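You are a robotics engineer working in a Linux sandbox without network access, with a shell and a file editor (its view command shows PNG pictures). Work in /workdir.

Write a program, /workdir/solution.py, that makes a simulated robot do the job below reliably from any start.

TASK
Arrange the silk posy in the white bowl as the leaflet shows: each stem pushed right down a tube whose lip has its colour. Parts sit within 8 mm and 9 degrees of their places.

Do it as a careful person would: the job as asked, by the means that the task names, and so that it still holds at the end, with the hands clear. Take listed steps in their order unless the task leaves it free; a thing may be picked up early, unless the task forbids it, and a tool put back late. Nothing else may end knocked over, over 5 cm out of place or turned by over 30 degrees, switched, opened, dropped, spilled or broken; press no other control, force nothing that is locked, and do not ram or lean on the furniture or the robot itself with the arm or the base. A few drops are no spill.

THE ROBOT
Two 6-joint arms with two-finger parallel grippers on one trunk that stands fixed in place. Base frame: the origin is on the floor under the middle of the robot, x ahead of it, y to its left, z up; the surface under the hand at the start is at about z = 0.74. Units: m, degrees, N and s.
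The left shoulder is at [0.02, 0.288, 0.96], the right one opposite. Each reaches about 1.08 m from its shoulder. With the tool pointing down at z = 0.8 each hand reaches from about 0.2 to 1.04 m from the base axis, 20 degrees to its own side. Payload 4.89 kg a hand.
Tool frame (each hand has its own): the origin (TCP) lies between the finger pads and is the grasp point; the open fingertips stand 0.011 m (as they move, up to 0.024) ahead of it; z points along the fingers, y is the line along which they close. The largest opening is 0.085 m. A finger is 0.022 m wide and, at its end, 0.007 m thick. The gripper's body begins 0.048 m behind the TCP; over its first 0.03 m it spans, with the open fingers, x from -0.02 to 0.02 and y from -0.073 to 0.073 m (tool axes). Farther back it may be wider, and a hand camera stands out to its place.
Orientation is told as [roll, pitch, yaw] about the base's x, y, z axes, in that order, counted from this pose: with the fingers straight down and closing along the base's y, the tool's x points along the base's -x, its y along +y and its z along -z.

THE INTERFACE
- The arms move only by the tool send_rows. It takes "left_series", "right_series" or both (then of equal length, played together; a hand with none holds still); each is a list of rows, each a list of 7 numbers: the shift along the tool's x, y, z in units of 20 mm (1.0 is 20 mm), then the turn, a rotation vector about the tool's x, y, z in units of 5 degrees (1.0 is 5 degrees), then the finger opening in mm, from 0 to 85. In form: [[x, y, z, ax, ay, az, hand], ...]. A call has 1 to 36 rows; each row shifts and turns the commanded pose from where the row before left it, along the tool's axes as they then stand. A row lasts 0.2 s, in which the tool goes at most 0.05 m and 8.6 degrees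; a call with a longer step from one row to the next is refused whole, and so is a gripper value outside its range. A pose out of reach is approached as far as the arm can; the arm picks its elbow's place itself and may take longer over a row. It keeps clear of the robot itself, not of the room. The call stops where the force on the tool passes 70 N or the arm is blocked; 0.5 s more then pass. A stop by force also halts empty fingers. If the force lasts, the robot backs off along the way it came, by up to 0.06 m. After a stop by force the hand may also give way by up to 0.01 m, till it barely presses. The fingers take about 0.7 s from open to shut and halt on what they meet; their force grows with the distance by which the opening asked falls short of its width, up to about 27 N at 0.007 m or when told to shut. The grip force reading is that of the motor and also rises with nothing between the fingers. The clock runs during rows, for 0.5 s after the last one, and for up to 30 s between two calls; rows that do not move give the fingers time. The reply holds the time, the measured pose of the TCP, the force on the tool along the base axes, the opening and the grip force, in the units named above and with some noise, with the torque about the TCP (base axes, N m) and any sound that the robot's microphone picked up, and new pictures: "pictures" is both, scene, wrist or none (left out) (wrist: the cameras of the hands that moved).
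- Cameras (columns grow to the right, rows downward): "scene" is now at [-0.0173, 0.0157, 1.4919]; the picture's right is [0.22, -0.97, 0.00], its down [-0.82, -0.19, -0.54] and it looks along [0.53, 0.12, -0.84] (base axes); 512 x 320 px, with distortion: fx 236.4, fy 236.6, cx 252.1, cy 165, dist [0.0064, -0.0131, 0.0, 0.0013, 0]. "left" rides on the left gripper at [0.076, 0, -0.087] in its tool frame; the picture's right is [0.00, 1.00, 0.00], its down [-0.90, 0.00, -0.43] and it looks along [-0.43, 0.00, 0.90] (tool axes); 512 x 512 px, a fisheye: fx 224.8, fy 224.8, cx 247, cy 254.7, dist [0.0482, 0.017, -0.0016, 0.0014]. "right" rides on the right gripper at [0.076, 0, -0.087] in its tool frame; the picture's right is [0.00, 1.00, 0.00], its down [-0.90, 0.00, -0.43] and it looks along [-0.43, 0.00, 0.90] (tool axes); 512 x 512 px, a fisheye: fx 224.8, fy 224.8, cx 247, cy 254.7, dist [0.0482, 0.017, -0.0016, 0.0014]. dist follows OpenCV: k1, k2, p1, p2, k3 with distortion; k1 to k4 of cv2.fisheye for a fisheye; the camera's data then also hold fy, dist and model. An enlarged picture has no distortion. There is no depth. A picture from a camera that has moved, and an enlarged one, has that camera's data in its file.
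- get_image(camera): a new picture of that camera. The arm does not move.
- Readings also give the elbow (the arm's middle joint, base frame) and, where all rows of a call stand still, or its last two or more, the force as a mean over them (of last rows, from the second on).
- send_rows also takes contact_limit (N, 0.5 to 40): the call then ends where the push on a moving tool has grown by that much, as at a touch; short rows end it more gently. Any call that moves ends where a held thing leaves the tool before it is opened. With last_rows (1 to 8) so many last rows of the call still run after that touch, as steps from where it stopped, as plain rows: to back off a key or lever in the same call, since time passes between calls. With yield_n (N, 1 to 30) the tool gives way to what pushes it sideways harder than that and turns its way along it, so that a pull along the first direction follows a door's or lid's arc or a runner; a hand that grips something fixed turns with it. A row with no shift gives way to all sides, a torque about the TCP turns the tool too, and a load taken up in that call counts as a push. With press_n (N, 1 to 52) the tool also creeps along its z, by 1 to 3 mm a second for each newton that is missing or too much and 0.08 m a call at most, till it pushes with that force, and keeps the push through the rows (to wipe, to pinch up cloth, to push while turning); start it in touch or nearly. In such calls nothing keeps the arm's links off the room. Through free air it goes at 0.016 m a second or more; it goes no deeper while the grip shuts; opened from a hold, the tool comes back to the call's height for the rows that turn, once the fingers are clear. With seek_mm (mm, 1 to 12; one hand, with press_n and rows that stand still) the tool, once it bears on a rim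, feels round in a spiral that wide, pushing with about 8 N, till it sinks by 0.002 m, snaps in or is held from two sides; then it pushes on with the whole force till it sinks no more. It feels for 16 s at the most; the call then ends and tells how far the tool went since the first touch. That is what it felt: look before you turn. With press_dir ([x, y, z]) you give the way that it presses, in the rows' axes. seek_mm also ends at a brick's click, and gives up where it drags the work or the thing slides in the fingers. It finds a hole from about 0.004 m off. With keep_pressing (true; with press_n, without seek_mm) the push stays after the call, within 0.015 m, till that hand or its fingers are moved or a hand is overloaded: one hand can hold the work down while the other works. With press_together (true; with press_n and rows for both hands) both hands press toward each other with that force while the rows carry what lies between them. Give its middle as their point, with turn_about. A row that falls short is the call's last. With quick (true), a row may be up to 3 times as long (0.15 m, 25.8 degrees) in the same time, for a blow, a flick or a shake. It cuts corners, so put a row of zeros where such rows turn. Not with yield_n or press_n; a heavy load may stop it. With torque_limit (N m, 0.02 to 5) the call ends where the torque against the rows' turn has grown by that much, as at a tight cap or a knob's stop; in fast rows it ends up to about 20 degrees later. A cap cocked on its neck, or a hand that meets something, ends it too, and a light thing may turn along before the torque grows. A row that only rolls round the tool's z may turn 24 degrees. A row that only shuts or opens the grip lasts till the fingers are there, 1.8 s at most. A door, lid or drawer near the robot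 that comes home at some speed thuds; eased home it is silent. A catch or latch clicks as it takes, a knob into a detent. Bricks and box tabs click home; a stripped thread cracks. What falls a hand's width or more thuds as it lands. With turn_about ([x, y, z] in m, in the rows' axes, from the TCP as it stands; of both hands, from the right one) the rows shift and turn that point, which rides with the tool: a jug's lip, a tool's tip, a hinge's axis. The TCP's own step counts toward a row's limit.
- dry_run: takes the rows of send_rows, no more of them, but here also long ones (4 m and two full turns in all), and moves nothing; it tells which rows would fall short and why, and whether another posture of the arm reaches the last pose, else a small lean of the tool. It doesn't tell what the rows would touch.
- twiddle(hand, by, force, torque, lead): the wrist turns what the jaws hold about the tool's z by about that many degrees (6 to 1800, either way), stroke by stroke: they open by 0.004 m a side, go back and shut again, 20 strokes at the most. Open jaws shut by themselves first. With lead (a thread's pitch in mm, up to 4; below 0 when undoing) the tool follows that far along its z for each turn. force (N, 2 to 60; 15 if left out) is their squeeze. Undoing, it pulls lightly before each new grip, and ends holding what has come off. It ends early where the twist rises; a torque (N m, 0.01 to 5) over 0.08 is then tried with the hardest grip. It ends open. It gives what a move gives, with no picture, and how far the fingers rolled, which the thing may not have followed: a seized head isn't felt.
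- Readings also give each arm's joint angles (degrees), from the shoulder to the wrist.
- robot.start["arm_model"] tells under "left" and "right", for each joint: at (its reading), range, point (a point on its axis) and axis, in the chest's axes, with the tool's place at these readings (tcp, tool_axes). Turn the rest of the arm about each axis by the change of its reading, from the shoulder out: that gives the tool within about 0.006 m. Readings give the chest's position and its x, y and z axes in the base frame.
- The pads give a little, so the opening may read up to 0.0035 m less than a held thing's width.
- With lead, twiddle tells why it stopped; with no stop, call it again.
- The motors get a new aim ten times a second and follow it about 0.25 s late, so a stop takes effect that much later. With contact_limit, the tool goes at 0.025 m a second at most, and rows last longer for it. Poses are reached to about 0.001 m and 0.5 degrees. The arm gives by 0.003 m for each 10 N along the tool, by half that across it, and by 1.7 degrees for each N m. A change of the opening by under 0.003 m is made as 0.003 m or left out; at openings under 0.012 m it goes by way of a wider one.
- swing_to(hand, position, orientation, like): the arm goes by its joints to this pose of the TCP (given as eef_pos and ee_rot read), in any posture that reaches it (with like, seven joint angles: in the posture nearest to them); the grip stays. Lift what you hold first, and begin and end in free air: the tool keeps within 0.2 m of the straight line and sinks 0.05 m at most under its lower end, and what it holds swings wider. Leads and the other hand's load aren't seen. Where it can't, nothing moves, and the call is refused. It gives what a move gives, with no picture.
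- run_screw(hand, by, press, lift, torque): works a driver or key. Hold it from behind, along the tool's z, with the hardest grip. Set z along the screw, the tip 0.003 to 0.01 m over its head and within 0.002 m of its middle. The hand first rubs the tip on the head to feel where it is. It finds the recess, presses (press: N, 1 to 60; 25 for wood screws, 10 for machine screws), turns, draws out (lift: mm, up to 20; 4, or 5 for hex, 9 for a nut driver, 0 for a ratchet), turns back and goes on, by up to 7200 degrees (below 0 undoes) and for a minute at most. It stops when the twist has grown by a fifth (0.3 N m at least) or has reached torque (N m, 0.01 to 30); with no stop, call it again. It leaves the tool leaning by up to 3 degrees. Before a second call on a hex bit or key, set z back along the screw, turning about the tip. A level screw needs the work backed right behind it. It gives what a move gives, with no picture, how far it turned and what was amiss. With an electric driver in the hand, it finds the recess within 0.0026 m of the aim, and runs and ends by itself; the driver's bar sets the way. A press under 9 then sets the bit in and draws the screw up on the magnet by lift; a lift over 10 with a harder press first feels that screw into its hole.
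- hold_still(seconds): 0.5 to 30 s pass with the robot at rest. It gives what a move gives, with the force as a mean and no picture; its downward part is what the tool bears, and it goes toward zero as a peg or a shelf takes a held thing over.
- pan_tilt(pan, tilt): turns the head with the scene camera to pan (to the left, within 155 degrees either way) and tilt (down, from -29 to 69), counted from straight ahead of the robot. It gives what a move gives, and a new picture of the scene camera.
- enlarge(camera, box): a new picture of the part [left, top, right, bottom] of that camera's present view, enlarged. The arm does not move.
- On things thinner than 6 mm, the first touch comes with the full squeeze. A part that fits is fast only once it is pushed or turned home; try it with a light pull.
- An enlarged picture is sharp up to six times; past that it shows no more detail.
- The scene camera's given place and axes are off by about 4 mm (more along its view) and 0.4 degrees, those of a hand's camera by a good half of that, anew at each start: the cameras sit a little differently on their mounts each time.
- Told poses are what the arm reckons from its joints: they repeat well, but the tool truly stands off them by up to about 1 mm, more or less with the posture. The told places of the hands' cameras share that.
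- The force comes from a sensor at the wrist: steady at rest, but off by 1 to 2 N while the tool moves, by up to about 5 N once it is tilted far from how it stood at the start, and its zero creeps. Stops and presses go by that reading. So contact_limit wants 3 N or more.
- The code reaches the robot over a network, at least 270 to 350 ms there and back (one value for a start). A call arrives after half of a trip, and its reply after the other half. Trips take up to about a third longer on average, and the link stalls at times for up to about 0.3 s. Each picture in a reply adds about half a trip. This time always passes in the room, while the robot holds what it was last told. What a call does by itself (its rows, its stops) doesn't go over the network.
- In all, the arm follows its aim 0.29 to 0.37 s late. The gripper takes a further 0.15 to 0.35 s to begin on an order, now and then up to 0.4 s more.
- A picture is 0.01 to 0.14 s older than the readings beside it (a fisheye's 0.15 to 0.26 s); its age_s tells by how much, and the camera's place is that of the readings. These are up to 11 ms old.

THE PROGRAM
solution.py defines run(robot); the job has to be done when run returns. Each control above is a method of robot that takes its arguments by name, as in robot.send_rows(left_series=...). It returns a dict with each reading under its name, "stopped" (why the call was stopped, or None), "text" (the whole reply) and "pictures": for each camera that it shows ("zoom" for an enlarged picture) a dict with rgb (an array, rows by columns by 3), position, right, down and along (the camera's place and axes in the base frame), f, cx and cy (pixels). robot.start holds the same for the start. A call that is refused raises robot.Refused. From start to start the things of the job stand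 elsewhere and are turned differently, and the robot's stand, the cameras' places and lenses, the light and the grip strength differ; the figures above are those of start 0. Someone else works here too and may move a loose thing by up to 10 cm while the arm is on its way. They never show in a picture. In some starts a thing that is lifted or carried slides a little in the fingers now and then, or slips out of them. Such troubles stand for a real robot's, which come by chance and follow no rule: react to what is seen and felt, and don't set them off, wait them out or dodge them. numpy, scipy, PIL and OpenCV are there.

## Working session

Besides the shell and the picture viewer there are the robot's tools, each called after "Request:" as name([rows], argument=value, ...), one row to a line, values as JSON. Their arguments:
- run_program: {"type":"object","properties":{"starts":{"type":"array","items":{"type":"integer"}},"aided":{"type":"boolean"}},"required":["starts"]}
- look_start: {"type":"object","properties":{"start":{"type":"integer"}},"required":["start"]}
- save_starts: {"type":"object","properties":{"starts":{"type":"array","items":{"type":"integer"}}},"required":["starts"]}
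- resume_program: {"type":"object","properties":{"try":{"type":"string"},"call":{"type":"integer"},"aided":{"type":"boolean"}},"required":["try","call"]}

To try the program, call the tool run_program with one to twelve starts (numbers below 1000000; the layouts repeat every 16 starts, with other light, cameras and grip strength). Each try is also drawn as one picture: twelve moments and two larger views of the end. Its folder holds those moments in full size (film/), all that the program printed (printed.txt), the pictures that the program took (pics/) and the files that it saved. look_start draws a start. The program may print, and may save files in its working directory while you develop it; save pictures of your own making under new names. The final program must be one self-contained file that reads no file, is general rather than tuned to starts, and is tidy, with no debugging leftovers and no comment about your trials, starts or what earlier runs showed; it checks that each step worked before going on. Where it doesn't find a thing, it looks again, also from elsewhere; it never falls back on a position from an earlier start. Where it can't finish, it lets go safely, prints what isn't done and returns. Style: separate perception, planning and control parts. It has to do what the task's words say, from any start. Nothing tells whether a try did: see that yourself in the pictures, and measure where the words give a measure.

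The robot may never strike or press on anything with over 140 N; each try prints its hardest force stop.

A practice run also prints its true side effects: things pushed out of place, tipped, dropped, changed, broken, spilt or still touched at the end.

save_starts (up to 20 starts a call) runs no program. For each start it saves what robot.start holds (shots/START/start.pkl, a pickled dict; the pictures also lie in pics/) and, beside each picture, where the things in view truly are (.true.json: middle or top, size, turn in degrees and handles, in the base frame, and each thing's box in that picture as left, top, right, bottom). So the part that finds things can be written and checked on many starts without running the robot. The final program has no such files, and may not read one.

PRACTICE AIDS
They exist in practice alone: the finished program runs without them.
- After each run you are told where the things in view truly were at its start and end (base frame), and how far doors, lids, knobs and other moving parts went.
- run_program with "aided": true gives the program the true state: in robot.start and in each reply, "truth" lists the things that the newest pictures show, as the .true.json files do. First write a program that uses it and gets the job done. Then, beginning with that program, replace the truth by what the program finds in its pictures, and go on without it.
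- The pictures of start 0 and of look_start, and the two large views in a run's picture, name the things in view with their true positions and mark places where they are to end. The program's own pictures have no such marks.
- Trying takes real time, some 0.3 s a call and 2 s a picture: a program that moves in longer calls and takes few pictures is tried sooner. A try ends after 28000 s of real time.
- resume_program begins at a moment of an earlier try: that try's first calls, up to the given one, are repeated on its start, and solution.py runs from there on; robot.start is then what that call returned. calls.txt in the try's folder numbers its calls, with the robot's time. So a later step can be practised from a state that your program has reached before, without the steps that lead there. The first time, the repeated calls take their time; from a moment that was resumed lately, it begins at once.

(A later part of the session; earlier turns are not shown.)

```bash
cd /workdir && ls && wc -l src/*.py && cat build.py
```

```text
all.sh
base.py
build.py
data
depths.py
dev.py
e1.py
e2.py
e3.py
e4.py
ed.py
ev.py
exp1.py
exp2.py
exp3.py
exp4.py
exp5.py
fitbowl.py
fitbowl2.py
grips.py
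hist.py
hook.py
mock.py
mont.py
o1.txt
o2.txt
pics
q.py
runs
shots
solution.py
src
src_v1
src_v2
src_v3
start0
t.py
t10.py
t11.py
t12.py
t13.py
t14.py
t15.py
t16.py
t17.py
t18.py
t19.py
t2.py
t20.py
t3.py
t4.py
t5.py
t6.py
t7.py
t8.py
t9.py
v
x1.py
x2.py
xbase.py
  253 src/a_common.py
  512 src/b_vision.py
  576 src/c_planning.py
  470 src/d_control.py
 1811 total
import glob,sys
text=''.join(open(f).read() for f in sorted(glob.glob('/workdir/src/[a-d]_*.py')))
for extra in sys.argv[1:]: text+=open(extra).read()
open('/workdir/solution.py','w').write(text); compile(text,'s','exec'); print(len(text.splitlines()),'lines')
```

```bash
cd /workdir && cat src/d_control.py
```

```text
# =============================================================================
# Control
# =============================================================================

PATIENCE = 8  # after so many setbacks in a row, a kind of stem is given up


class Trouble(Exception):
    """A step has not gone as planned."""


class Arm:
    """One arm with its hand and its camera."""

    def __init__(self, robot, side):
        self.robot, self.side, self.camera = robot, side, Camera()
        self.kinematics = Kinematics(robot.start["arm_model"][side], np.array(robot.start["chest position"]))
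        self.lens = {key: robot.start["pictures"][side][key] for key in ("f", "cx", "cy")}
        self.rest = pose(frame(-UP, -X), [0.42, 0.62 if side == "left" else -0.5, 1.08])
        self.mate = None    # the other arm
        self.asked = WIDE   # the opening that the fingers are told
        self.held = None    # the stem in the hand, in the tool's axes
        self.read(robot.start)

    def read(self, reply):
        turned = Rotation.from_euler("xyz", reply[self.side + "_ee_rot"], degrees=True).as_matrix()
        self.pose = pose(turned @ frame(-UP, -X), np.array(reply[self.side + "_eef_pos"]))
        self.opening, self.force = reply[self.side + "_finger_gap"], np.array(reply[self.side + "_contact_force"])

    @property
    def gap(self):
        return round(self.asked or self.opening, 3)

    @property
    def load(self):
        """The held stem in the base frame."""
        return self.held.moved(self.pose)

    def distance_to(self, goal):
        return length(goal[:3, 3] - self.pose[:3, 3])

    def send(self, rows, **options):
        """Plays the rows, and tells whether they were stopped."""
        rows = [[*map(float, row), 1000.0 * self.asked] for row in rows]
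        for start in range(0, len(rows), 36):
            try:
                reply = self.robot.send_rows(**{self.side + "_series": rows[start:start + 36]}, **options)
            except self.robot.Refused as refusal:
                raise Trouble(f"a move of the {self.side} hand was refused: {refusal}") from refusal
            self.read(reply)
            if reply["stopped"]:
                return True
        return False

    def follow(self, poses, **options):
        steps = np.linalg.inv(poses[:-1]) @ poses[1:]
        rows = np.hstack([steps[:, :3, 3] / 0.02, Rotation.from_matrix(steps[:, :3, :3]).as_rotvec(degrees=True) / 5])
        stopped = self.send([*rows, np.zeros(6)], **options)
        if self.held and stopped:
            self.send(np.zeros((2, 6)))
        if self.held and self.opening < 0.002:
            name, self.held = self.held.kind.name, None
            raise Trouble(f"the {name} has slipped out of the {self.side} hand")
        return stopped

    def move(self, goal, stride=0.04):
        """Goes straight to the goal through free air."""
        for _ in range(2):
            if self.follow(self.kinematics.between(self.pose, goal, stride)):
                break
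            if self.distance_to(goal) < 0.004:
                return
        self.kinematics.failures.append(goal)
        raise Trouble(f"the {self.side} hand has not reached its goal")

    def touches(self, goal, stride=0.004, force=5):
        """Goes straight towards the goal, and tells whether something has stopped it."""
        return self.follow(self.kinematics.between(self.pose, goal, stride), contact_limit=force)

    def feel_round(self, direction):
        """Presses that way and feels round, till what the hand holds sinks into a hole."""
        along = [*map(float, direction @ self.pose[:3, :3])]
        self.send(np.zeros((3, 6)), press_n=5, press_dir=along, seek_mm=4)

    def weigh(self):
        """The downward force on the hand at rest."""
        self.read(self.robot.hold_still(seconds=0.5))
        return -self.force[2]

    def set_fingers(self, gap):
        self.asked = min(gap, WIDE)
        self.send(np.zeros((3, 6)))

    def let_go(self, gap):
        self.held = None
        self.set_fingers(gap)

    def picture(self, points):
        """An enlarged picture of the part of the camera's view that holds the points."""
        rays = unit(within(self.pose, points) - CAMERA_PLACE) @ CAMERA_AXES
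        pixels = unit(rays[:, :2]) * np.arccos(rays[:, 2:]) * self.lens["f"] + [self.lens["cx"], self.lens["cy"]]
        half = np.clip(np.ptp(pixels, axis=0).max() / 2 + 8, 60, 130)
        middle = np.clip((pixels.min(0) + pixels.max(0)) / 2, half + 1, 511 - half)
        box = [int(edge) for edge in (*(middle - half), *(middle + half))]
        return self.robot.enlarge(camera=self.side, box=box)["pictures"]["zoom"]


def around(points, margin):
    """The points together with a margin to all sides."""
    return (np.atleast_2d(points)[:, None] + margin * np.vstack([np.eye(3), -np.eye(3)])).reshape(-1, 3)


class Florist:
    """Does the job, stem by stem."""

    def __init__(self, robot):
        self.arms = left, right = Arm(robot, "left"), Arm(robot, "right")
        left.mate, right.mate = right, left
        self.scene, self.calibrated = Scene(), False
        self.standpoints = cycle([(0, 0, 0), (-0.03, 0.06, 20), (0.02, -0.06, -20)])

    # ----- getting about -----

    def obstacles(self, arm, but=None):
        stems = self.scene.posy() + [stem for stem in self.scene.loose if stem is not but]
        return Obstacles(self.scene, stems + ([arm.mate.load] if arm.mate.held else []), body_of(arm.mate, arm.mate.pose))

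    def travel(self, arm, goal, gap=None):
        """Goes to the goal round all that is known. From a tight spot an empty hand first draws back."""
        obstacles = self.obstacles(arm)
        if not arm.held and obstacles.room_for_hand(arm.pose, gap or arm.gap) < 0.003:
            arm.touches(backed(arm.pose, APPROACH), 0.01)
        arm.asked = gap or arm.asked
        way = plan_way(arm, goal, obstacles)
        if way is None:
            raise Trouble(f"there is no free way for the {arm.side} hand")
        for corner in way:
            arm.move(corner)

    def park(self, arm):
        if arm.distance_to(arm.rest) > 0.01:
            self.travel(arm, arm.rest)

    # ----- looking -----

    def look(self, arm, points):
        view = View(arm.picture(points), arm.camera)
        for each in self.arms:
            view.cover_with_hand(each.pose, each.opening)
        view.cover_with_heads(self.scene.posy())
        return view

    def look_from(self, arm, viewpoints, points):
        """Views of the points from those of the viewpoints that the arm gets to."""
        views = []
        for viewpoint in viewpoints:
            with suppress(Trouble):
                self.travel(arm, viewpoint, WIDE)
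                views.append(self.look(arm, points))
        return views

    def look_closely(self, arm, stem):
        self.park(arm.mate)
        return self.look_from(arm, plan_looks(arm, stem, self.obstacles(arm, but=stem)), around(stem.ends, 0.035))

    def survey(self):
        """Views of the whole table from above, each time from somewhat different places."""
        views, (ahead, aside, yaw) = [], next(self.standpoints)
        for arm, rows in zip(self.arms, ((0.62, 0.44, 0.26), (-0.28, -0.1, 0.08))):
            self.park(arm.mate)
            pictures = []
            for x, y in [(0.42, y) for y in rows] + [(0.62, y) for y in rows[::-1]]:
                below, forward = np.array([x + ahead, y + aside, TABLE]), heading(yaw)
                self.travel(arm, pose(frame(-UP, -forward), below + forward * CAMERA_PLACE[0] + 0.32 * UP), WIDE)
                pictures.append(arm.picture(below + np.outer([-0.19, 0.22], forward)))
            if not arm.camera.cast.any():
                arm.camera.cast = colour_cast(pictures)
            views += [View(picture, arm.camera) for picture in pictures]
        return views

    def calibrate(self):
        """Learns how the cameras sit on the hands, from the lips of the empty bowl."""
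        views, middle = [], self.scene.bowl.centre + 0.07 * UP
        for arm, side in zip(self.arms[::-1], (-1, 1)):
            self.park(arm.mate)
            for yaw, pitch, distance in ((0, 0, 0.26), (-100 * side, 0, 0.19), (70 * side, 0, 0.19), (0, -20, 0.19)):
                axes = turn(UP, yaw) @ turn(Y, pitch) @ frame(-UP, -X)
                goal = pose(axes, middle - axes @ (distance * unit([-0.2, 0, 1]) + CAMERA_PLACE))
                if arm.kinematics.slack(goal) > 0 and self.obstacles(arm).room_for_arm(arm, goal, WIDE) > 0.015:
                    views += self.look_from(arm, [goal], around(middle, 0.085))
        bowl = calibrate(views, [arm.camera for arm in self.arms], self.scene.bowl)
        if bowl is None:
            raise Trouble("the lips in the bowl do not show")
        self.scene.bowl, self.calibrated = bowl, True

    def take_stock(self):
        """Finds everything on the table anew."""
        scene, views = self.scene, self.survey()
        rough = search_bowl(views)
        if scene.bowl:
            rough.yaw += 90 * round((scene.bowl.yaw - rough.yaw) / 90)
        scene.bowl, scene.leaflet = rough, find_leaflet(views)
        if not self.calibrated:
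            self.calibrate()
        for view in views:
            view.remount()
            view.cover_with_heads(scene.posy())
        scene.bowl = refine_bowl(views, scene.bowl) or scene.bowl
        scene.table, scene.leaflet, scene.blocks = find_table(views), find_leaflet(views), find_blocks(views)
        scene.clutter = find_clutter(views, scene)
        found = find_stems(views, scene, ndimage.binary_dilation(scene.table, iterations=12))
        scene.loose = [stem for kind in KINDS
                       for stem in [s for s in found if s.kind is kind][:len(scene.free_tubes(kind))]]

    def inspect(self, arm, stem):
        """Measures a loose stem and its neighbours from close by."""
        views = self.look_closely(arm, stem)
        for each in self.scene.loose:
            if each is stem or sum(view.shows(each.at(np.array([0, each.kind.head]))).all() for view in views) >= 2:
                seen = measure_stem(views, each, self.scene) if len(views) >= 2 else None
                if seen:
                    each.tip, each.axis = seen.tip, seen.axis
                elif each is stem:
                    raise Trouble(f"the {stem.kind.name} is no longer where it was")

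    def measure_hold(self, holder):
        """Measures with both cameras how the stem sits in the holder's hand."""
        stem = holder.load
        views = [self.look(arm, around(stem.at(np.array([0, stem.kind.head])), 0.02)) for arm in self.arms]
        seen = measure_held(views, stem)
        if seen is None:
            raise Trouble(f"the {stem.kind.name} does not show in the {holder.side} hand")
        holder.held = seen.moved(np.linalg.inv(holder.pose))

    def review(self, arm, tubes, views):
        """Takes those tubes off the filled ones whose stems show neither in the views nor on a closer look."""
        for tube in sorted(tubes):
            stem = self.scene.bowl.seated(tube)
            if not is_seated(views, stem) and not is_seated(self.look_closely(arm, stem), stem):
                self.scene.filled.remove(tube)
        if not self.scene.filled >= tubes:
            raise Trouble("a stem does not stand in its tube")

    def review_posy(self):
        arm = min(self.arms, key=lambda arm: length(self.scene.bowl.centre - arm.kinematics.base))
        self.park(arm.mate)
        views = self.look_from(arm, plan_round(arm, self.scene), around(self.scene.bowl.centre + 0.14 * UP, 0.13))
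        self.scene.bowl = refine_bowl(views, self.scene.bowl) or self.scene.bowl
        self.review(arm, set(self.scene.filled), views)

    # ----- handling a stem -----

    def choose_grip(self):
        """The next grip, planned on a close look at its stem."""
        scene, inspected = self.scene, []
        while grip := plan_job(self.arms, scene):
            if grip.stem in inspected:
                return grip
            with self.attempt(grip):
                self.inspect(grip.arm, grip.stem)
            inspected.append(grip.stem)
            closer = plan_grip(grip.arm, grip.stem, scene, [stem for stem in scene.loose if stem is not grip.stem])
            if closer and closer.cost < min(grip.cost + 2, AWKWARD):
                return closer
        raise Trouble(f"no {scene.next_kind().name} is to be had")

    @contextmanager
    def attempt(self, grip):
        """Keeps a grip in mind if it leads to trouble, so that another one is preferred next time."""
        try:
            yield
        except Trouble:
            grip.arm.kinematics.failures.append(grip.pose)
            raise

    def reach(self, grip):
        """Brings the hand near to a grip, from where it comes straight on."""
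        self.travel(grip.arm, backed(grip.pose, APPROACH), grip.gap)
        grip.arm.move(backed(grip.pose, 0.045))

    def grip(self, grip):
        """Comes on and closes the hand on a stem. False, with the hand drawn back, if it has not got it."""
        arm = grip.arm
        if not arm.touches(grip.pose) or arm.distance_to(grip.pose) < 0.003:
            held = grip.stem.moved(np.linalg.inv(arm.pose))
            arm.set_fingers(0)
            if (0.45 if is_by_head(held) else 0.8) * width_held(held) < arm.opening < width_held(held) + 0.004:
                arm.held = held
                return True
            arm.set_fingers(max(grip.gap, arm.opening + 0.006))
        arm.move(backed(grip.pose, APPROACH), 0.015)
        return False

    def pick(self, grip):
        """Takes a loose stem up. One that sticks, and would take its block along, is put back."""
        arm, name = grip.arm, grip.stem.kind.name
        self.reach(grip)
        tare = arm.weigh()
        if not self.grip(grip):
            raise Trouble(f"the {arm.side} hand has not got the {name}")
        if arm.touches(shifted(grip.pose, grip.away * 0.03), force=12) or arm.weigh() > tare + 2.5:
            arm.touches(grip.pose, force=12)
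            arm.let_go(grip.gap)
            arm.move(backed(arm.pose, APPROACH), 0.015)
            raise Trouble(f"the {name} does not come free")
        self.scene.loose.remove(grip.stem)
        arm.move(shifted(grip.pose, grip.away * LIFT), 0.025)

    def drag(self, grip):
        """Pinches a head lengthwise and drags it clear along the table."""
        arm, stem = grip.arm, grip.stem
        self.reach(grip)
        if arrived := not arm.touches(grip.pose) or arm.distance_to(grip.pose) < 0.003:
            arm.set_fingers(stem.kind.span - 0.014)
            arm.touches(shifted(grip.pose, grip.away * DRAG + 0.004 * UP), force=12)
            stem.tip = stem.tip + grip.away * DRAG / 2
            arm.set_fingers(grip.gap)
        arm.move(backed(arm.pose, APPROACH), 0.015)
        if not arrived:
            raise Trouble(f"the {arm.side} hand has not got to the {stem.kind.name}")

    def show(self, holder):
        """Brings the hands together and measures the hold."""
        self.park(holder.mate)
        meeting = plan_meeting(holder, self.scene)
        if meeting is None:
            raise Trouble("there is no room for the hands to meet")
        self.travel(holder, meeting[0])
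        self.travel(holder.mate, meeting[1], WIDE)
        self.measure_hold(holder)

    def hand_over(self, giver):
        """Has the other hand take the stem by its head, and returns the arm that holds it then."""
        grip = plan_take(giver, self.scene)
        if grip is None:
            return giver
        self.reach(grip)
        if not self.grip(grip):
            return giver
        giver.let_go(0.022)
        giver.move(backed(giver.pose, 0.09), 0.02)
        giver.set_fingers(WIDE)
        self.measure_hold(grip.arm)
        return grip.arm

    def insert(self, arm):
        """Pushes the held stem right down a tube and lets go. False if it is still in the hand."""
        scene = self.scene
        self.park(arm.mate)
        plan = plan_insertion(arm, arm.held, scene)
        if plan is None:
            raise Trouble(f"the {arm.side} hand cannot bring the {arm.held.kind.name} to a tube")
        tube, roll = plan

        def at_depth(depth):
            seated = scene.bowl.seated(tube)
            return shifted(tool_poses(arm.held, seated, np.array([roll]))[0], seated.axis * (TUBE_DEPTH - depth))

        above = shifted(at_depth(-HOVER), 0.04 * UP)
        self.travel(arm, above)
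        view = self.look(arm, around(scene.bowl.centre + 0.07 * UP, 0.07))
        view.cover_with_heads([arm.load])
        bowl = refine_bowl([view], scene.bowl)
        if bowl is None:
            raise Trouble("the bowl is no longer where it was")
        scene.bowl = bowl
        if arm.touches(at_depth(-HOVER), 0.005) or not self.push_home(arm, at_depth, tube):
            arm.move(at_depth(-HOVER), 0.004)
            arm.move(above, 0.015)
            return False
        arm.let_go(arm.opening + RELEASE)
        scene.filled.add(tube)
        arm.move(backed(arm.pose, APPROACH), 0.01)
        self.review(arm, {tube}, [self.look(arm, around(scene.bowl.seated(tube).ends, 0.03))])
        return True

    def push_home(self, arm, at_depth, tube):
        """Pushes the stem into the tube below it, and tells whether it has met the tube's bottom."""
        seated = self.scene.bowl.seated(tube)

        def short_by():
            return (arm.load.tip - seated.tip) @ seated.axis

        arm.move(at_depth(-0.005), 0.003)
        touched = (arm.touches(at_depth(TUBE_DEPTH - 0.006), 0.002, 7)
                   or arm.touches(at_depth(TUBE_DEPTH + 0.007), 0.001, 5))
        if touched and 0.004 < short_by() < TUBE_DEPTH + 0.004:
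            arm.feel_round(-seated.axis)
        return touched and -0.0035 < short_by() < 0.004

    def put_down(self, arm):
        """Lays the held stem on a free place of the table."""
        self.park(arm.mate)
        goal = plan_put_down(arm, self.scene)
        if goal is None:
            raise Trouble(f"there is no free place for the {arm.held.kind.name}")
        self.travel(arm, shifted(goal, UP * APPROACH))
        arm.touches(goal, force=4)
        self.scene.loose.append(arm.load)
        arm.let_go(arm.opening + RELEASE)
        arm.move(backed(arm.pose, APPROACH), 0.015)

    def place_next(self):
        """Puts one more stem into the bowl, or else lays one down where it is easier to take."""
        grip = self.choose_grip()
        arm, kind = grip.arm, grip.stem.kind
        with self.attempt(grip):
            self.park(arm.mate)
            if grip.drags:
                return self.drag(grip)
            self.pick(grip)
            for _ in range(4):
                if kind is not self.scene.next_kind() or not is_of_use(arm.held):
                    return self.put_down(arm)
                self.show(arm)
                if kind is not LEAF and not is_ready(arm.held):
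                    arm = self.hand_over(arm)
                if is_ready(arm.held) and self.insert(arm):
                    return None
            raise Trouble(f"the {kind.name} does not go into its tube")

    # ----- the whole job -----

    def free_hands(self):
        for arm in self.arms:
            if arm.held:
                self.put_down(arm)

    def arrange(self):
        """Fills the tubes, as far as it can, and checks the posy. True if that check has come to its end."""
        scene, in_doubt, setbacks, most = self.scene, True, 0, 0
        while True:
            try:
                if in_doubt:
                    self.free_hands()
                    self.take_stock()
                    in_doubt = False
                if scene.next_kind() is None:
                    self.review_posy()
                    return True
                self.place_next()
            except Trouble as trouble:
                print(f"Looking again: {trouble}.")
                in_doubt = True
            setbacks = 0 if len(scene.filled) > most else setbacks + (1 if in_doubt else 0.5)
            most = max(most, len(scene.filled))
            if setbacks >= PATIENCE:
                if scene.next_kind() is None or not self.calibrated:
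                    return False
                scene.given_up.add(scene.next_kind())
                setbacks = 0

    def withdraw(self):
        """Lets go of what is still held and takes the hands away from the table."""
        for step in (self.free_hands, lambda: self.park(self.arms[0]), lambda: self.park(self.arms[1])):
            try:
                step()
            except Trouble as trouble:
                print(f"While withdrawing: {trouble}.")


def run(robot):
    florist = Florist(robot)
    checked = florist.arrange()
    florist.withdraw()
    missing = [f"{len(tubes)} x {kind.name}" for kind in KINDS if (tubes := florist.scene.free_tubes(kind))]
    missing += [] if checked else ["the last check of the posy"]
    print(f"Not done: {', '.join(missing)}." if missing else "The posy is arranged.")
```

```bash
cd /workdir && cat src/a_common.py
```

```text
"""Arranges the silk posy in the white bowl, in the order of the leaflet.

Perception finds the bowl, the blocks, the leaflet and the stems in pictures of
the two hand cameras. Planning chooses grips, a hand-over and paths that keep
clear of all these. Control moves the arms and checks every step.

Lengths are in metres and angles in degrees, in the robot's base frame.
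"""
from contextlib import contextmanager, suppress
from dataclasses import dataclass, field, replace
from functools import cache
from itertools import cycle, product

import cv2
import numpy as np
from scipy import ndimage
from scipy.optimize import least_squares
from scipy.spatial.transform import Rotation

# =============================================================================
# Geometry, and the shapes of the things
# =============================================================================

X, Y, UP = np.eye(3)
TABLE = 0.74
RANDOM = np.random.default_rng(0)


def length(v):
    return np.linalg.norm(v, axis=-1)


def dot(a, b):
    return np.sum(a * b, axis=-1)


def unit(v):
    v = np.asarray(v, float)
    return v / np.maximum(length(v), 1e-9)[..., None]


def heading(degrees):
    """The level unit vector at that bearing."""
    a = np.radians(degrees)
    return np.stack([np.cos(a), np.sin(a), np.zeros_like(a)], -1)


def turn(axis, degrees):
    return Rotation.from_rotvec(unit(axis) * np.radians(degrees)).as_matrix()


def frame(z, x):
    """The rotation with the given z axis whose x axis is nearest to x."""
    z = unit(z)
    y = unit(np.cross(z, x))
    return np.stack(np.broadcast_arrays(np.cross(y, z), y, z), -1)


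def angle_between(a, b):
    return np.degrees(np.arccos(np.clip(dot(unit(a), unit(b)), -1, 1)))


def grid(*ranges):
    """All combinations of the given values, along the last axis."""
    return np.stack(np.meshgrid(*ranges, indexing="ij"), -1)


def pose(axes, place):
    """A pose is a 4 by 4 matrix. Most functions here also take whole stacks of them."""
    result = np.zeros(np.broadcast_shapes(np.shape(axes)[:-2], np.shape(place)[:-1]) + (4, 4))
    result[..., :3, :3], result[..., :3, 3], result[..., 3, 3] = axes, place, 1
    return result


def carried(poses, points):
    """Points that are given in the poses' own axes, in the base frame."""
    return points @ np.swapaxes(poses[..., :3, :3], -1, -2) + poses[..., None, :3, 3]


def within(poses, points):
    """Points of the base frame, in the poses' own axes."""
    return (points - poses[..., None, :3, 3]) @ poses[..., :3, :3]


def shifted(poses, shift):
    return pose(poses[..., :3, :3], poses[..., :3, 3] + shift)


def backed(poses, distance):
    """The tool's poses drawn back along its fingers."""
    return shifted(poses, -distance * poses[..., :3, 2])


def tilt(poses):
    return angle_between(poses[..., :3, 2], -UP)


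def box_distance(points, low, high):
    outside = np.maximum(low - points, points - high)
    return length(np.maximum(outside, 0)) + np.minimum(outside.max(-1), 0)


def hand_boxes(gap):
    """The lowest and highest corners of boxes round the hand's parts, in the tool's axes."""
    h = gap * 500
    finger = np.array([[[-11, h, 18.5], [11, h + 7, 24.5]],
                       [[-11, h, -12.5], [11, h + 12.5, 18.5]],
                       [[-15, h - 1, -31], [15, h + 30, -11.5]]])
    body = [[[-22, -h - 45, -48], [22, h + 45, -31]],
            [[-24, -73, -95], [24, 73, -48]],
            [[-42, -42, -135], [42, 42, -90]],
            [[30, -20, -125], [100, 20, -75]],
            [[-61, -21, -126], [-28, 21, -75]]]
    return np.concatenate([finger, np.sort(finger * [1, -1, 1], 1), body]) / 1000


@dataclass(frozen=True)
class Kind:
    """A kind of stem. Places along it count from the tip of its stick."""
    name: str
    count: int
    length: float
    bare: float      # length of the bare stick
    head: float      # place of the middle of the head
    width: float     # of the head
    colour: str      # of the head
    lip: str         # colour of the lips of its tubes
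    ring: tuple      # those lips in the bowl: radius, height, outward lean, bearing
    slant: float     # between the stem and the fingers that put it in

    @property
    def span(self):
        """The length of the head."""
        return self.length - self.bare


LEAF = Kind("leaf sprig", 4, 0.122, 0.063, 0.095, 0.036, "green", "lime", (0.062, 0.8118, 36, 0), 64)
LAVENDER = Kind("lavender stem", 4, 0.119, 0.068, 0.095, 0.015, "purple", "purple", (0.0714, 0.8117, 36, 45), 38)
CREAM = Kind("cream rose", 4, 0.125, 0.083, 0.111, 0.040, "cream", "cream", (0.0447, 0.8154, 24, 45), 28)
PINK = Kind("pink rose", 4, 0.145, 0.103, 0.131, 0.040, "pink", "pink", (0.026, 0.8169, 15.5, 0), 20)
RED = Kind("red rose", 1, 0.162, 0.118, 0.147, 0.044, "red", "red", (0.0, 0.8179, 0, 0), 12)
KINDS = (LEAF, LAVENDER, CREAM, PINK, RED)  # in the order of the leaflet
TUBES = [(kind, 90 * i) for kind in KINDS for i in range(kind.count)]

STICK_RADIUS = 0.0023
TUBE_DEPTH = 0.030
LIP_RADIUS, LIP_HEIGHT = 0.0076, 0.0045
BOWL_RADIUS, BOWL_RIM = 0.081, 0.791
BLOCK_HALF, BLOCK_TOP, HOLE_BOTTOM = 0.091, 0.7745, 0.748
LEAFLET_WIDTH, LEAFLET_TOP = 0.427, 1.005
LEAFLET_FACE = unit([-0.866, 0, 0.5])  # the normal of its slanted front, in its own axes


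@dataclass(eq=False)
class Stem:
    kind: Kind
    tip: np.ndarray
    axis: np.ndarray  # from the tip to the head
    score: float = 1.0

    def at(self, place):
        return self.tip + np.multiply.outer(place, self.axis)

    @property
    def head(self):
        return self.at(self.kind.head)

    @property
    def ends(self):
        return self.at(np.array([0, self.kind.length]))

    @property
    def is_upright(self):
        return self.axis[2] > 0.9

    def moved(self, by):
        """The stem after the motion that a pose stands for."""
        return replace(self, tip=carried(by, self.tip[None])[0], axis=by[:3, :3] @ self.axis)

    def spheres(self):
        """Centres and radii of spheres that fill the stem's shape."""
        kind = self.kind
        if kind is LEAF:
            head = [(0.070, 0.007), (0.082, 0.014), (0.095, 0.018), (0.106, 0.017)]
        elif kind is LAVENDER:
            head = [(place, 0.0078) for place in np.linspace(0.077, 0.112, 6)]
        else:
            head = [(kind.bare + 0.004, 0.004), (kind.bare + 0.011, 0.008), (kind.head - 0.002, kind.width / 2)]
        places, radii = np.array([(place, STICK_RADIUS) for place in np.arange(0.002, kind.bare, 0.004)] + head).T
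        return self.at(places), radii


def spheres_of(stems):
    parts = [stem.spheres() for stem in stems] + [(np.zeros((0, 3)), np.zeros(0))]
    return tuple(np.concatenate(part) for part in zip(*parts))


@dataclass
class Placed:
    """Where a thing stands on the table, and how it is turned."""
    x: float
    y: float
    yaw: float

    @property
    def centre(self):
        return np.array([self.x, self.y, TABLE])

    def local(self, points):
        return (points - self.centre) @ turn(UP, self.yaw)


class Bowl(Placed):
    def tube(self, index):
        """The middle of the top of a tube's lip, and the tube's upward axis."""
        kind, step = TUBES[index]
        radius, height, lean, bearing = kind.ring
        out, lean = heading(self.yaw + bearing + step), np.radians(lean)
        return self.centre + out * radius + UP * (height - TABLE), out * np.sin(lean) + UP * np.cos(lean)

    def lips(self):
        return np.array([top - axis * LIP_HEIGHT / 2 for top, axis in map(self.tube, range(len(TUBES)))])

    def seated(self, index):
        """The stem as it stands when it is right down that tube."""
        lip, axis = self.tube(index)
        return Stem(TUBES[index][0], lip - axis * TUBE_DEPTH, axis)


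@dataclass
class Scene:
    """All that is known about the table."""
    bowl: Bowl = None
    leaflet: Placed = None  # the middle of its lower front edge
    blocks: list = field(default_factory=list)
    loose: list = field(default_factory=list)  # stems that are not yet in the bowl
    filled: set = field(default_factory=set)   # tubes that hold their stem
    table: np.ndarray = None                   # the cells of the table top
    clutter: np.ndarray = None                 # places where other things stand on it
    given_up: set = field(default_factory=set)  # kinds whose tubes cannot all be filled

    def posy(self, tubes=()):
        """The stems in the bowl, once those tubes are filled as well."""
        return [self.bowl.seated(index) for index in sorted(self.filled.union(tubes))]

    def is_at_block(self, point, margin):
        return any(np.abs(block.local(point)[:2]).max() < BLOCK_HALF + margin for block in self.blocks)

    def free_tubes(self, kind):
        return [index for index, tube in enumerate(TUBES) if tube[0] is kind and index not in self.filled]

    def next_kind(self):
        return next((kind for kind in KINDS if self.free_tubes(kind) and kind not in self.given_up), None)
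```

```bash
cd /workdir && cat src/c_planning.py | head -330
```

```text
# =============================================================================
# Planning
# =============================================================================

CAMERA_PLACE = np.array([0.076, 0, -0.087])  # in the tool's axes
CAMERA_AXES = frame([-0.43, 0, 0.9], Y)
CAMERA_SIGHT = unit([-0.12, 0, 1])           # where it sees well past the fingers
APPROACH = 0.07                              # from so far back the hand comes straight on
LIFT = 0.16                                  # so far it carries a stem straight off
DRAG = 0.035                                 # so far it drags a stem that it cannot get round
WIDE = 0.085                                 # the largest opening
RELEASE = 0.014                              # by so much the fingers open to let go
HOVER = 0.014                                # of the tip over the lip, before it goes in
AWKWARD = 6.5                                # the cost of a grip that is better avoided
ROLLS = np.arange(0, 360, 10)


class Kinematics:
    """The joint angles and the links of one arm, for poses of its tool."""

    def __init__(self, model, chest):
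        moving = [0, 1, 3, 4, 5, 6]
        points, axes, self.readings, self.limits = (np.array(model[k])[moving] for k in ("point", "axis", "at", "range"))
        tool = pose(np.array(model["tool_axes"]).T, model["tcp"] + chest)
        points, fingers, side = points + chest, tool[:3, 2], axes[1]
        self.base = points[0]
        self.upper, self.fore = length(np.cross(np.diff(points[1:4], axis=0), side))
        self.hand = (tool[:3, 3] - points[4]) @ fingers
        wrist = tool[:3, 3] - self.hand * fingers
        self.link, self.offset = length(wrist - points[4]), (wrist - self.base) @ side
        self.signs = np.sign(dot(axes, np.array([UP, side, side, side, np.cross(fingers, side), fingers])))
        self.zero = self.solve(tool)[0]
        self.failures = []  # poses that have led to trouble

    def solve(self, poses):
        """The arm's angles, and the places of its elbow, the end of its forearm and its wrist joints."""
        x, y, z, place = np.moveaxis(poses[..., :3, :], -1, 0)
        wrist = place - self.hand * z - self.base
        bearing = np.arctan2(wrist[..., 1], wrist[..., 0]) - np.arcsin(np.clip(self.offset / length(wrist[..., :2]), -1, 1))
        out = heading(np.degrees(bearing))
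        side = np.cross(UP, out)
        link = unit(np.cross(z, side))
        end = wrist - self.link * link - self.offset * side
        bend = np.arccos(np.clip((dot(end, end) - self.upper ** 2 - self.fore ** 2) / (2 * self.upper * self.fore), -1, 1))
        lean = (np.arctan2(dot(end, out), end[..., 2])
                - np.arctan2(self.fore * np.sin(bend), self.upper + self.fore * np.cos(bend)))
        angles = [bearing, lean, bend, np.pi / 2 - np.arctan2(link[..., 2], dot(link, out)) - lean - bend,
                  np.arcsin(np.clip(dot(z, side), -1, 1)), np.arctan2(dot(y, link), -dot(x, link))]
        elbow = self.upper * (out * np.sin(lean)[..., None] + UP * np.cos(lean)[..., None])
        return np.degrees(np.stack(angles, -1)), self.base + np.stack([elbow, end, end + self.offset * side, wrist], -2)

    def joints(self, poses):
        joints = self.readings + self.signs * (self.solve(poses)[0] - self.zero)
        joints[..., 5] = (joints[..., 5] + 180) % 360 - 180
        return joints

    def slack(self, poses):
        """By about how many degrees the arm keeps off its limits and its singular postures."""
        angles, places = self.solve(poses)
        joints = self.joints(poses)
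        return np.min([np.minimum(joints - self.limits[:, 0], self.limits[:, 1] - joints).min(-1) - 4,
                       angles[..., 1] + 46, angles[..., 2] - 14, 157 - angles[..., 2], 68 - np.abs(angles[..., 4]),
                       400 * (length((places[..., 3, :] - self.base)[..., :2]) - 0.18)], 0)

    def strain(self, poses):
        """The cost of a pose for the arm. Poses like those that have led to trouble cost more."""
        slack = self.slack(poses)
        cost = np.where(slack > 0, ramp(slack, 15, 0) ** 2 + (tilt(poses) / 45) ** 2, np.inf)
        for failure in self.failures:
            apart = length(np.swapaxes(poses - failure, -1, -2))
            cost = cost + 1.5 * ramp(apart[..., 3], 0.04, 0) * ramp(apart[..., :3].max(-1), 0.8, 0)
        return cost

    def spheres(self, poses):
        """Spheres round the links, from the shoulder to the hand."""
        elbow, end, link, wrist = np.moveaxis(self.solve(poses)[1], -2, 0)
        centres = [self.base + (elbow - self.base) * share + link - end for share in np.linspace(0, 1, 6)]
        centres += [elbow + (end - elbow) * share for share in np.linspace(0, 1, 6)] + [link, wrist]
        centres += [backed(poses, distance)[..., :3, 3] for distance in (0.19, 0.15)]
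        return np.stack(centres, -2), np.array([0.1] + [0.075] * 6 + [0.06] * 7 + [0.05] * 2)

    def between(self, start, goal, stride=0.04):
        """Poses on a straight way, with the last joint turning evenly inside its range."""
        first, last = self.joints(np.array([start, goal]))[:, 5]
        count = int(length(goal[:3, 3] - start[:3, 3]) / stride) + 1
        while True:
            share = np.linspace(0, 1, count + 1)
            blend = start + (goal - start) * share[:, None, None]
            poses = pose(frame(blend[:, :3, 2], X + 0.3 * UP), blend[:, :3, 3])
            roll = self.signs[5] * (first + (last - first) * share - self.joints(poses)[:, 5])
            poses = poses @ pose(turn(UP, roll[:, None]), np.zeros(3))
            largest = np.degrees(Rotation.from_matrix((np.linalg.inv(poses[:-1]) @ poses[1:])[:, :3, :3]).magnitude().max())
            if largest < 8 or count > 90:
                return poses
            count = int(count * largest / 8) + 1


@cache
def hand_points(gap):
    """Points all over the outside of the hand, in the tool's axes."""
    points = []
    for low, high in hand_boxes(gap):
        counts = np.ceil((high - low) / (0.011 if high[2] > 0 else 0.027)).astype(int) + 1
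        box = grid(*map(np.linspace, low, high, counts)).reshape(-1, 3)
        points.append(box[box_distance(box, low, high) > -1e-6])
    return np.vstack(points)


def clearance(centres, radii, gap, approach):
    """The least distance from the hand, and the space it comes through, to spheres in the tool's axes."""
    return np.min([(box_distance(centres, low - approach * UP, high) - radii).min(-1, initial=1)
                   for low, high in hand_boxes(gap)], 0)


def body_of(arm, tool):
    """Spheres that fill an arm and its hand, with the tool at that pose."""
    points = carried(tool, hand_points(arm.gap))
    return [arm.kinematics.spheres(tool), (points, np.full(len(points), 0.004))]


def parked_mate(arm):
    return body_of(arm.mate, arm.mate.rest)


class Obstacles:
    """The fixed things of a scene, together with some stems and the body of the other arm."""

    def __init__(self, scene, stems=(), body=(), solid=True):
        self.scene, self.solid = scene, solid
        parts = [spheres_of(stems), *body]
        if solid and scene.bowl:
            parts.append((scene.bowl.lips(), np.full(len(TUBES), 0.007)))
        if solid and scene.clutter is not None:
            parts.append((scene.clutter + 0.04 * UP, np.full(len(scene.clutter), 0.03)))
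        self.centres, self.radii = (np.concatenate(part) for part in zip(*parts))

    def solid_distance(self, points, table=True):
        if not self.solid:
            return np.ones(points.shape[:-1])
        scene, height = self.scene, points[..., 2]
        distances = [np.maximum(points[..., 0] - 0.15, height - 0.88)] + [height - TABLE] * table
        for block in scene.blocks:
            top = np.array([BLOCK_HALF, BLOCK_HALF, BLOCK_TOP - TABLE])
            distances.append(box_distance(block.local(points), -top, top))
        if scene.leaflet:
            local = scene.leaflet.local(points)
            distances.append(np.max([local @ LEAFLET_FACE, np.abs(local[..., 1]) - LEAFLET_WIDTH / 2, height - LEAFLET_TOP], 0))
        if scene.bowl:
            radius = length((points - scene.bowl.centre)[..., :2])
            flare = np.interp(height, [TABLE, 0.755, 0.775, BOWL_RIM], [0.058, 0.072, 0.08, BOWL_RADIUS])
            distances.append(np.maximum(radius - flare, height - 0.808))
        return np.min(distances, 0)

    def near(self, points, reach):
        low, high = points.reshape(-1, 3).min(0), points.reshape(-1, 3).max(0)
        keep = box_distance(self.centres, low, high) < reach + self.radii
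        return self.centres[keep], self.radii[keep]

    def room_for_spheres(self, centres, radii, table=True):
        """The least distance from each set of spheres to the obstacles."""
        others, sizes = self.near(centres, 0.07 + radii.max())
        apart = (length(centres[..., None, :] - others) - sizes).min(-1, initial=1)
        return (np.minimum(self.solid_distance(centres, table), apart) - radii).min(-1)

    def room_for_hand(self, poses, gap, approach=0.0):
        """The least distance from the hand to the obstacles, also while it comes on from behind."""
        points = carried(poses, hand_points(gap))
        centres, radii = self.near(points, 0.03 + approach)
        return np.minimum(self.solid_distance(points).min(-1), clearance(within(poses, centres), radii, gap, approach))

    def room_for_arm(self, arm, poses, gap, approach=0.0):
        """The same for the whole arm, and for the hand beside its own shoulder."""
        centres, radii = arm.kinematics.spheres(poses)
        links = self.room_for_spheres(centres[..., 2:, :], radii[2:]) - 0.005
        shoulder = clearance(within(poses, centres[..., :4, :]), radii[:4], gap, approach)
        return np.min([self.room_for_hand(poses, gap, approach), links, shoulder], 0)


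def crowding(room, least, enough):
    """The cost of a clearance: nothing where it is enough, 4 at the least that will do."""
    return np.where(room >= least, 4 * ramp(room, enough, least) ** 2, np.inf)


def cheapest(costs, surcharge, batch=100):
    """The index and the cost of the best choice. Surcharges are dear to compute, so they are asked
    for only while they can still matter."""
    order, best = np.argsort(costs), (None, np.inf)
    for start in range(0, np.isfinite(costs).sum(), batch):
        part = order[start:start + batch]
        if costs[part[0]] >= best[1]:
            break
        totals = costs[part] + surcharge(part)
        if totals.min() < best[1]:
            best = part[totals.argmin()], totals.min()
    return best


# ----- ways and viewpoints ---------------------------------------------------

def plan_way(arm, goal, obstacles):
    """The corners of a free way to the goal, or None."""
    def room(poses):
        result = obstacles.room_for_arm(arm, poses, arm.gap)
        if arm.held:
            centres, radii = arm.held.spheres()
            result = np.minimum(result, obstacles.room_for_spheres(carried(poses, centres), radii))
        return result

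    def along(corners):
        return np.vstack([arm.kinematics.between(a, b, 0.025) for a, b in zip([arm.pose] + corners, corners)])

    def surcharge(part):
        poses = along(ways[part[0]])
        if arm.kinematics.slack(poses).min() < min(0, slack_at_ends - 1):
            return np.inf
        return crowding(room(poses).min(), min(0.008, room_at_ends - 0.003), room_at_ends - 0.002)

    ends = np.array([arm.pose, goal])
    room_at_ends, slack_at_ends = min(room(ends).min(), 0.03), arm.kinematics.slack(ends).min()
    straight, ways = along([goal]), [[goal]]
    for height, pull, shares in product((0.93, 0.99, 1.05, 1.11, 1.18), (0, 0.12), product((0, 0.3), (0.7, 1))):
        corners = straight[np.round(np.array(shares) * (len(straight) - 1)).astype(int)]
        inward = unit((arm.rest - corners)[:, :3, 3] * [1, 1, 0])
        corners = shifted(corners, UP * np.maximum(height - corners[:, 2:3, 3], 0) + pull * inward)
        ways.append([corner for corner in corners if length((ends - corner)[:, :3, 3]).min() > 0.005] + [goal])
    lengths = [length(np.diff(np.array([arm.pose] + way)[:, :3, 3], axis=0)).sum() + 0.1 * len(way) for way in ways]
    index, _ = cheapest(2 * np.array(lengths), surcharge, 1)
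    return None if index is None else ways[index]


def plan_viewpoint(arm, target, sight, obstacles, after, distances=(0.23, 0.28, 0.34)):
    """A pose from which the arm's camera looks at the target in that direction, or None."""
    axes = frame(sight, heading(ROLLS[::2])) @ frame(CAMERA_SIGHT, X).T
    poses = np.vstack([pose(axes, target - sight * distance - axes @ CAMERA_PLACE) for distance in distances])
    roll = np.abs(arm.kinematics.joints(poses)[:, 5] - arm.kinematics.joints(after)[5])
    costs = arm.kinematics.strain(poses) + roll / 150 + np.repeat(distances, len(axes)) * 15
    index, _ = cheapest(costs, lambda part: crowding(obstacles.room_for_arm(arm, poses[part], WIDE), 0.02, 0.04), 20)
    return None if index is None else poses[index]


def plan_looks(arm, stem, obstacles):
    """Up to three viewpoints that show a loose stem well, from different sides."""
    line = stem.at(np.linspace(0, stem.kind.length, 8))
    target, lean = line.mean(0), 0.75 if abs(stem.axis[2]) > 0.9 else 0.5
    sights = [-UP] + [unit(lean * heading(bearing) - UP) for bearing in range(0, 360, 45)]
    rays = line[:, None] - np.array(sights)[:, None, None] * np.arange(0.012, 0.2, 0.008)[:, None]
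    seen = (obstacles.room_for_spheres(rays, np.zeros(1)) > 0).mean(1)
    across = unit(np.cross(sights, stem.axis))
    merit, looks = seen + 0.01 * np.cross(sights, stem.axis)[:, 2] ** 2, []
    while len(looks) < 3 and merit.max() > 0.02:
        index = merit.argmax()
        look = plan_viewpoint(arm, target, sights[index], obstacles, looks[-1] if looks else arm.pose)
        merit[index] = 0
        if look is not None:
            looks.append(look)
            merit = np.minimum(merit, seen * (0.1 + angle_between(across, across[index]) / 60))
    return looks


def plan_round(arm, scene):
    """Viewpoints that together show all of the posy."""
    obstacles, looks = Obstacles(scene, scene.posy() + scene.loose, parked_mate(arm)), []
    for sight in [-UP] + [unit(0.5 * heading(bearing) - UP) for bearing in (0, 90, 180, 270)]:
        look = plan_viewpoint(arm, scene.bowl.centre + 0.14 * UP, sight, obstacles, looks[-1] if looks else arm.pose)
        looks += [] if look is None else [look]
    return looks


# ----- gripping a stem -------------------------------------------------------

@dataclass
class Grip:
    """How a hand is to take a stem."""
    arm: object
    stem: Stem
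    pose: np.ndarray
    gap: float               # the opening with which it comes
    cost: float = 0.0
    away: np.ndarray = None  # the direction in which it leaves

    @property
    def drags(self):
        """A head that is pinched lengthwise needs no room at its sides, but can only be dragged."""
        return abs(self.pose[:3, 1] @ self.stem.axis) > 0.5


def hold(kind, place, slant, depth):
    """A stem in the tool's axes: the fingers hold it at that place, at that depth and at that angle."""
    to_tip = X * np.sin(np.radians(slant)) + UP * np.cos(np.radians(slant))
    return Stem(kind, UP * depth + to_tip * place, -to_tip)


def head_hold(kind, slant):
    return hold(kind, kind.head, slant, 0.01)


def setting_hold(kind, depth=0.021):
    """The hold for putting a stem in. A flower is held by its head, which leaves room for its
    neighbours. The blades of a leaf sprig give no firm hold, so that is held by its stick."""
    return hold(kind, 0.048, kind.slant, depth) if kind is LEAF else head_hold(kind, kind.slant)


def place_held(held):
    """The place along a held stem that lies between the fingertips."""
    return (0.012 * UP - held.tip) @ held.axis


def is_by_head(held):
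    return place_held(held) > held.kind.bare


def is_ready(held):
    """Whether a stem can be put in as it is held."""
    if held.kind is LEAF:
        return 0.044 < place_held(held) < LEAF.bare and angle_between(held.axis, setting_hold(LEAF).axis) < 15
    return is_by_head(held)


def is_of_use(held):
    """Whether a stem can be put in as it is held, or at least be handed over."""
    return is_ready(held) or (held.kind is not LEAF and held.axis[2] < 0.5)


def width_held(held):
    return held.kind.width if is_by_head(held) else 2 * STICK_RADIUS


def frame_of(stem):
```

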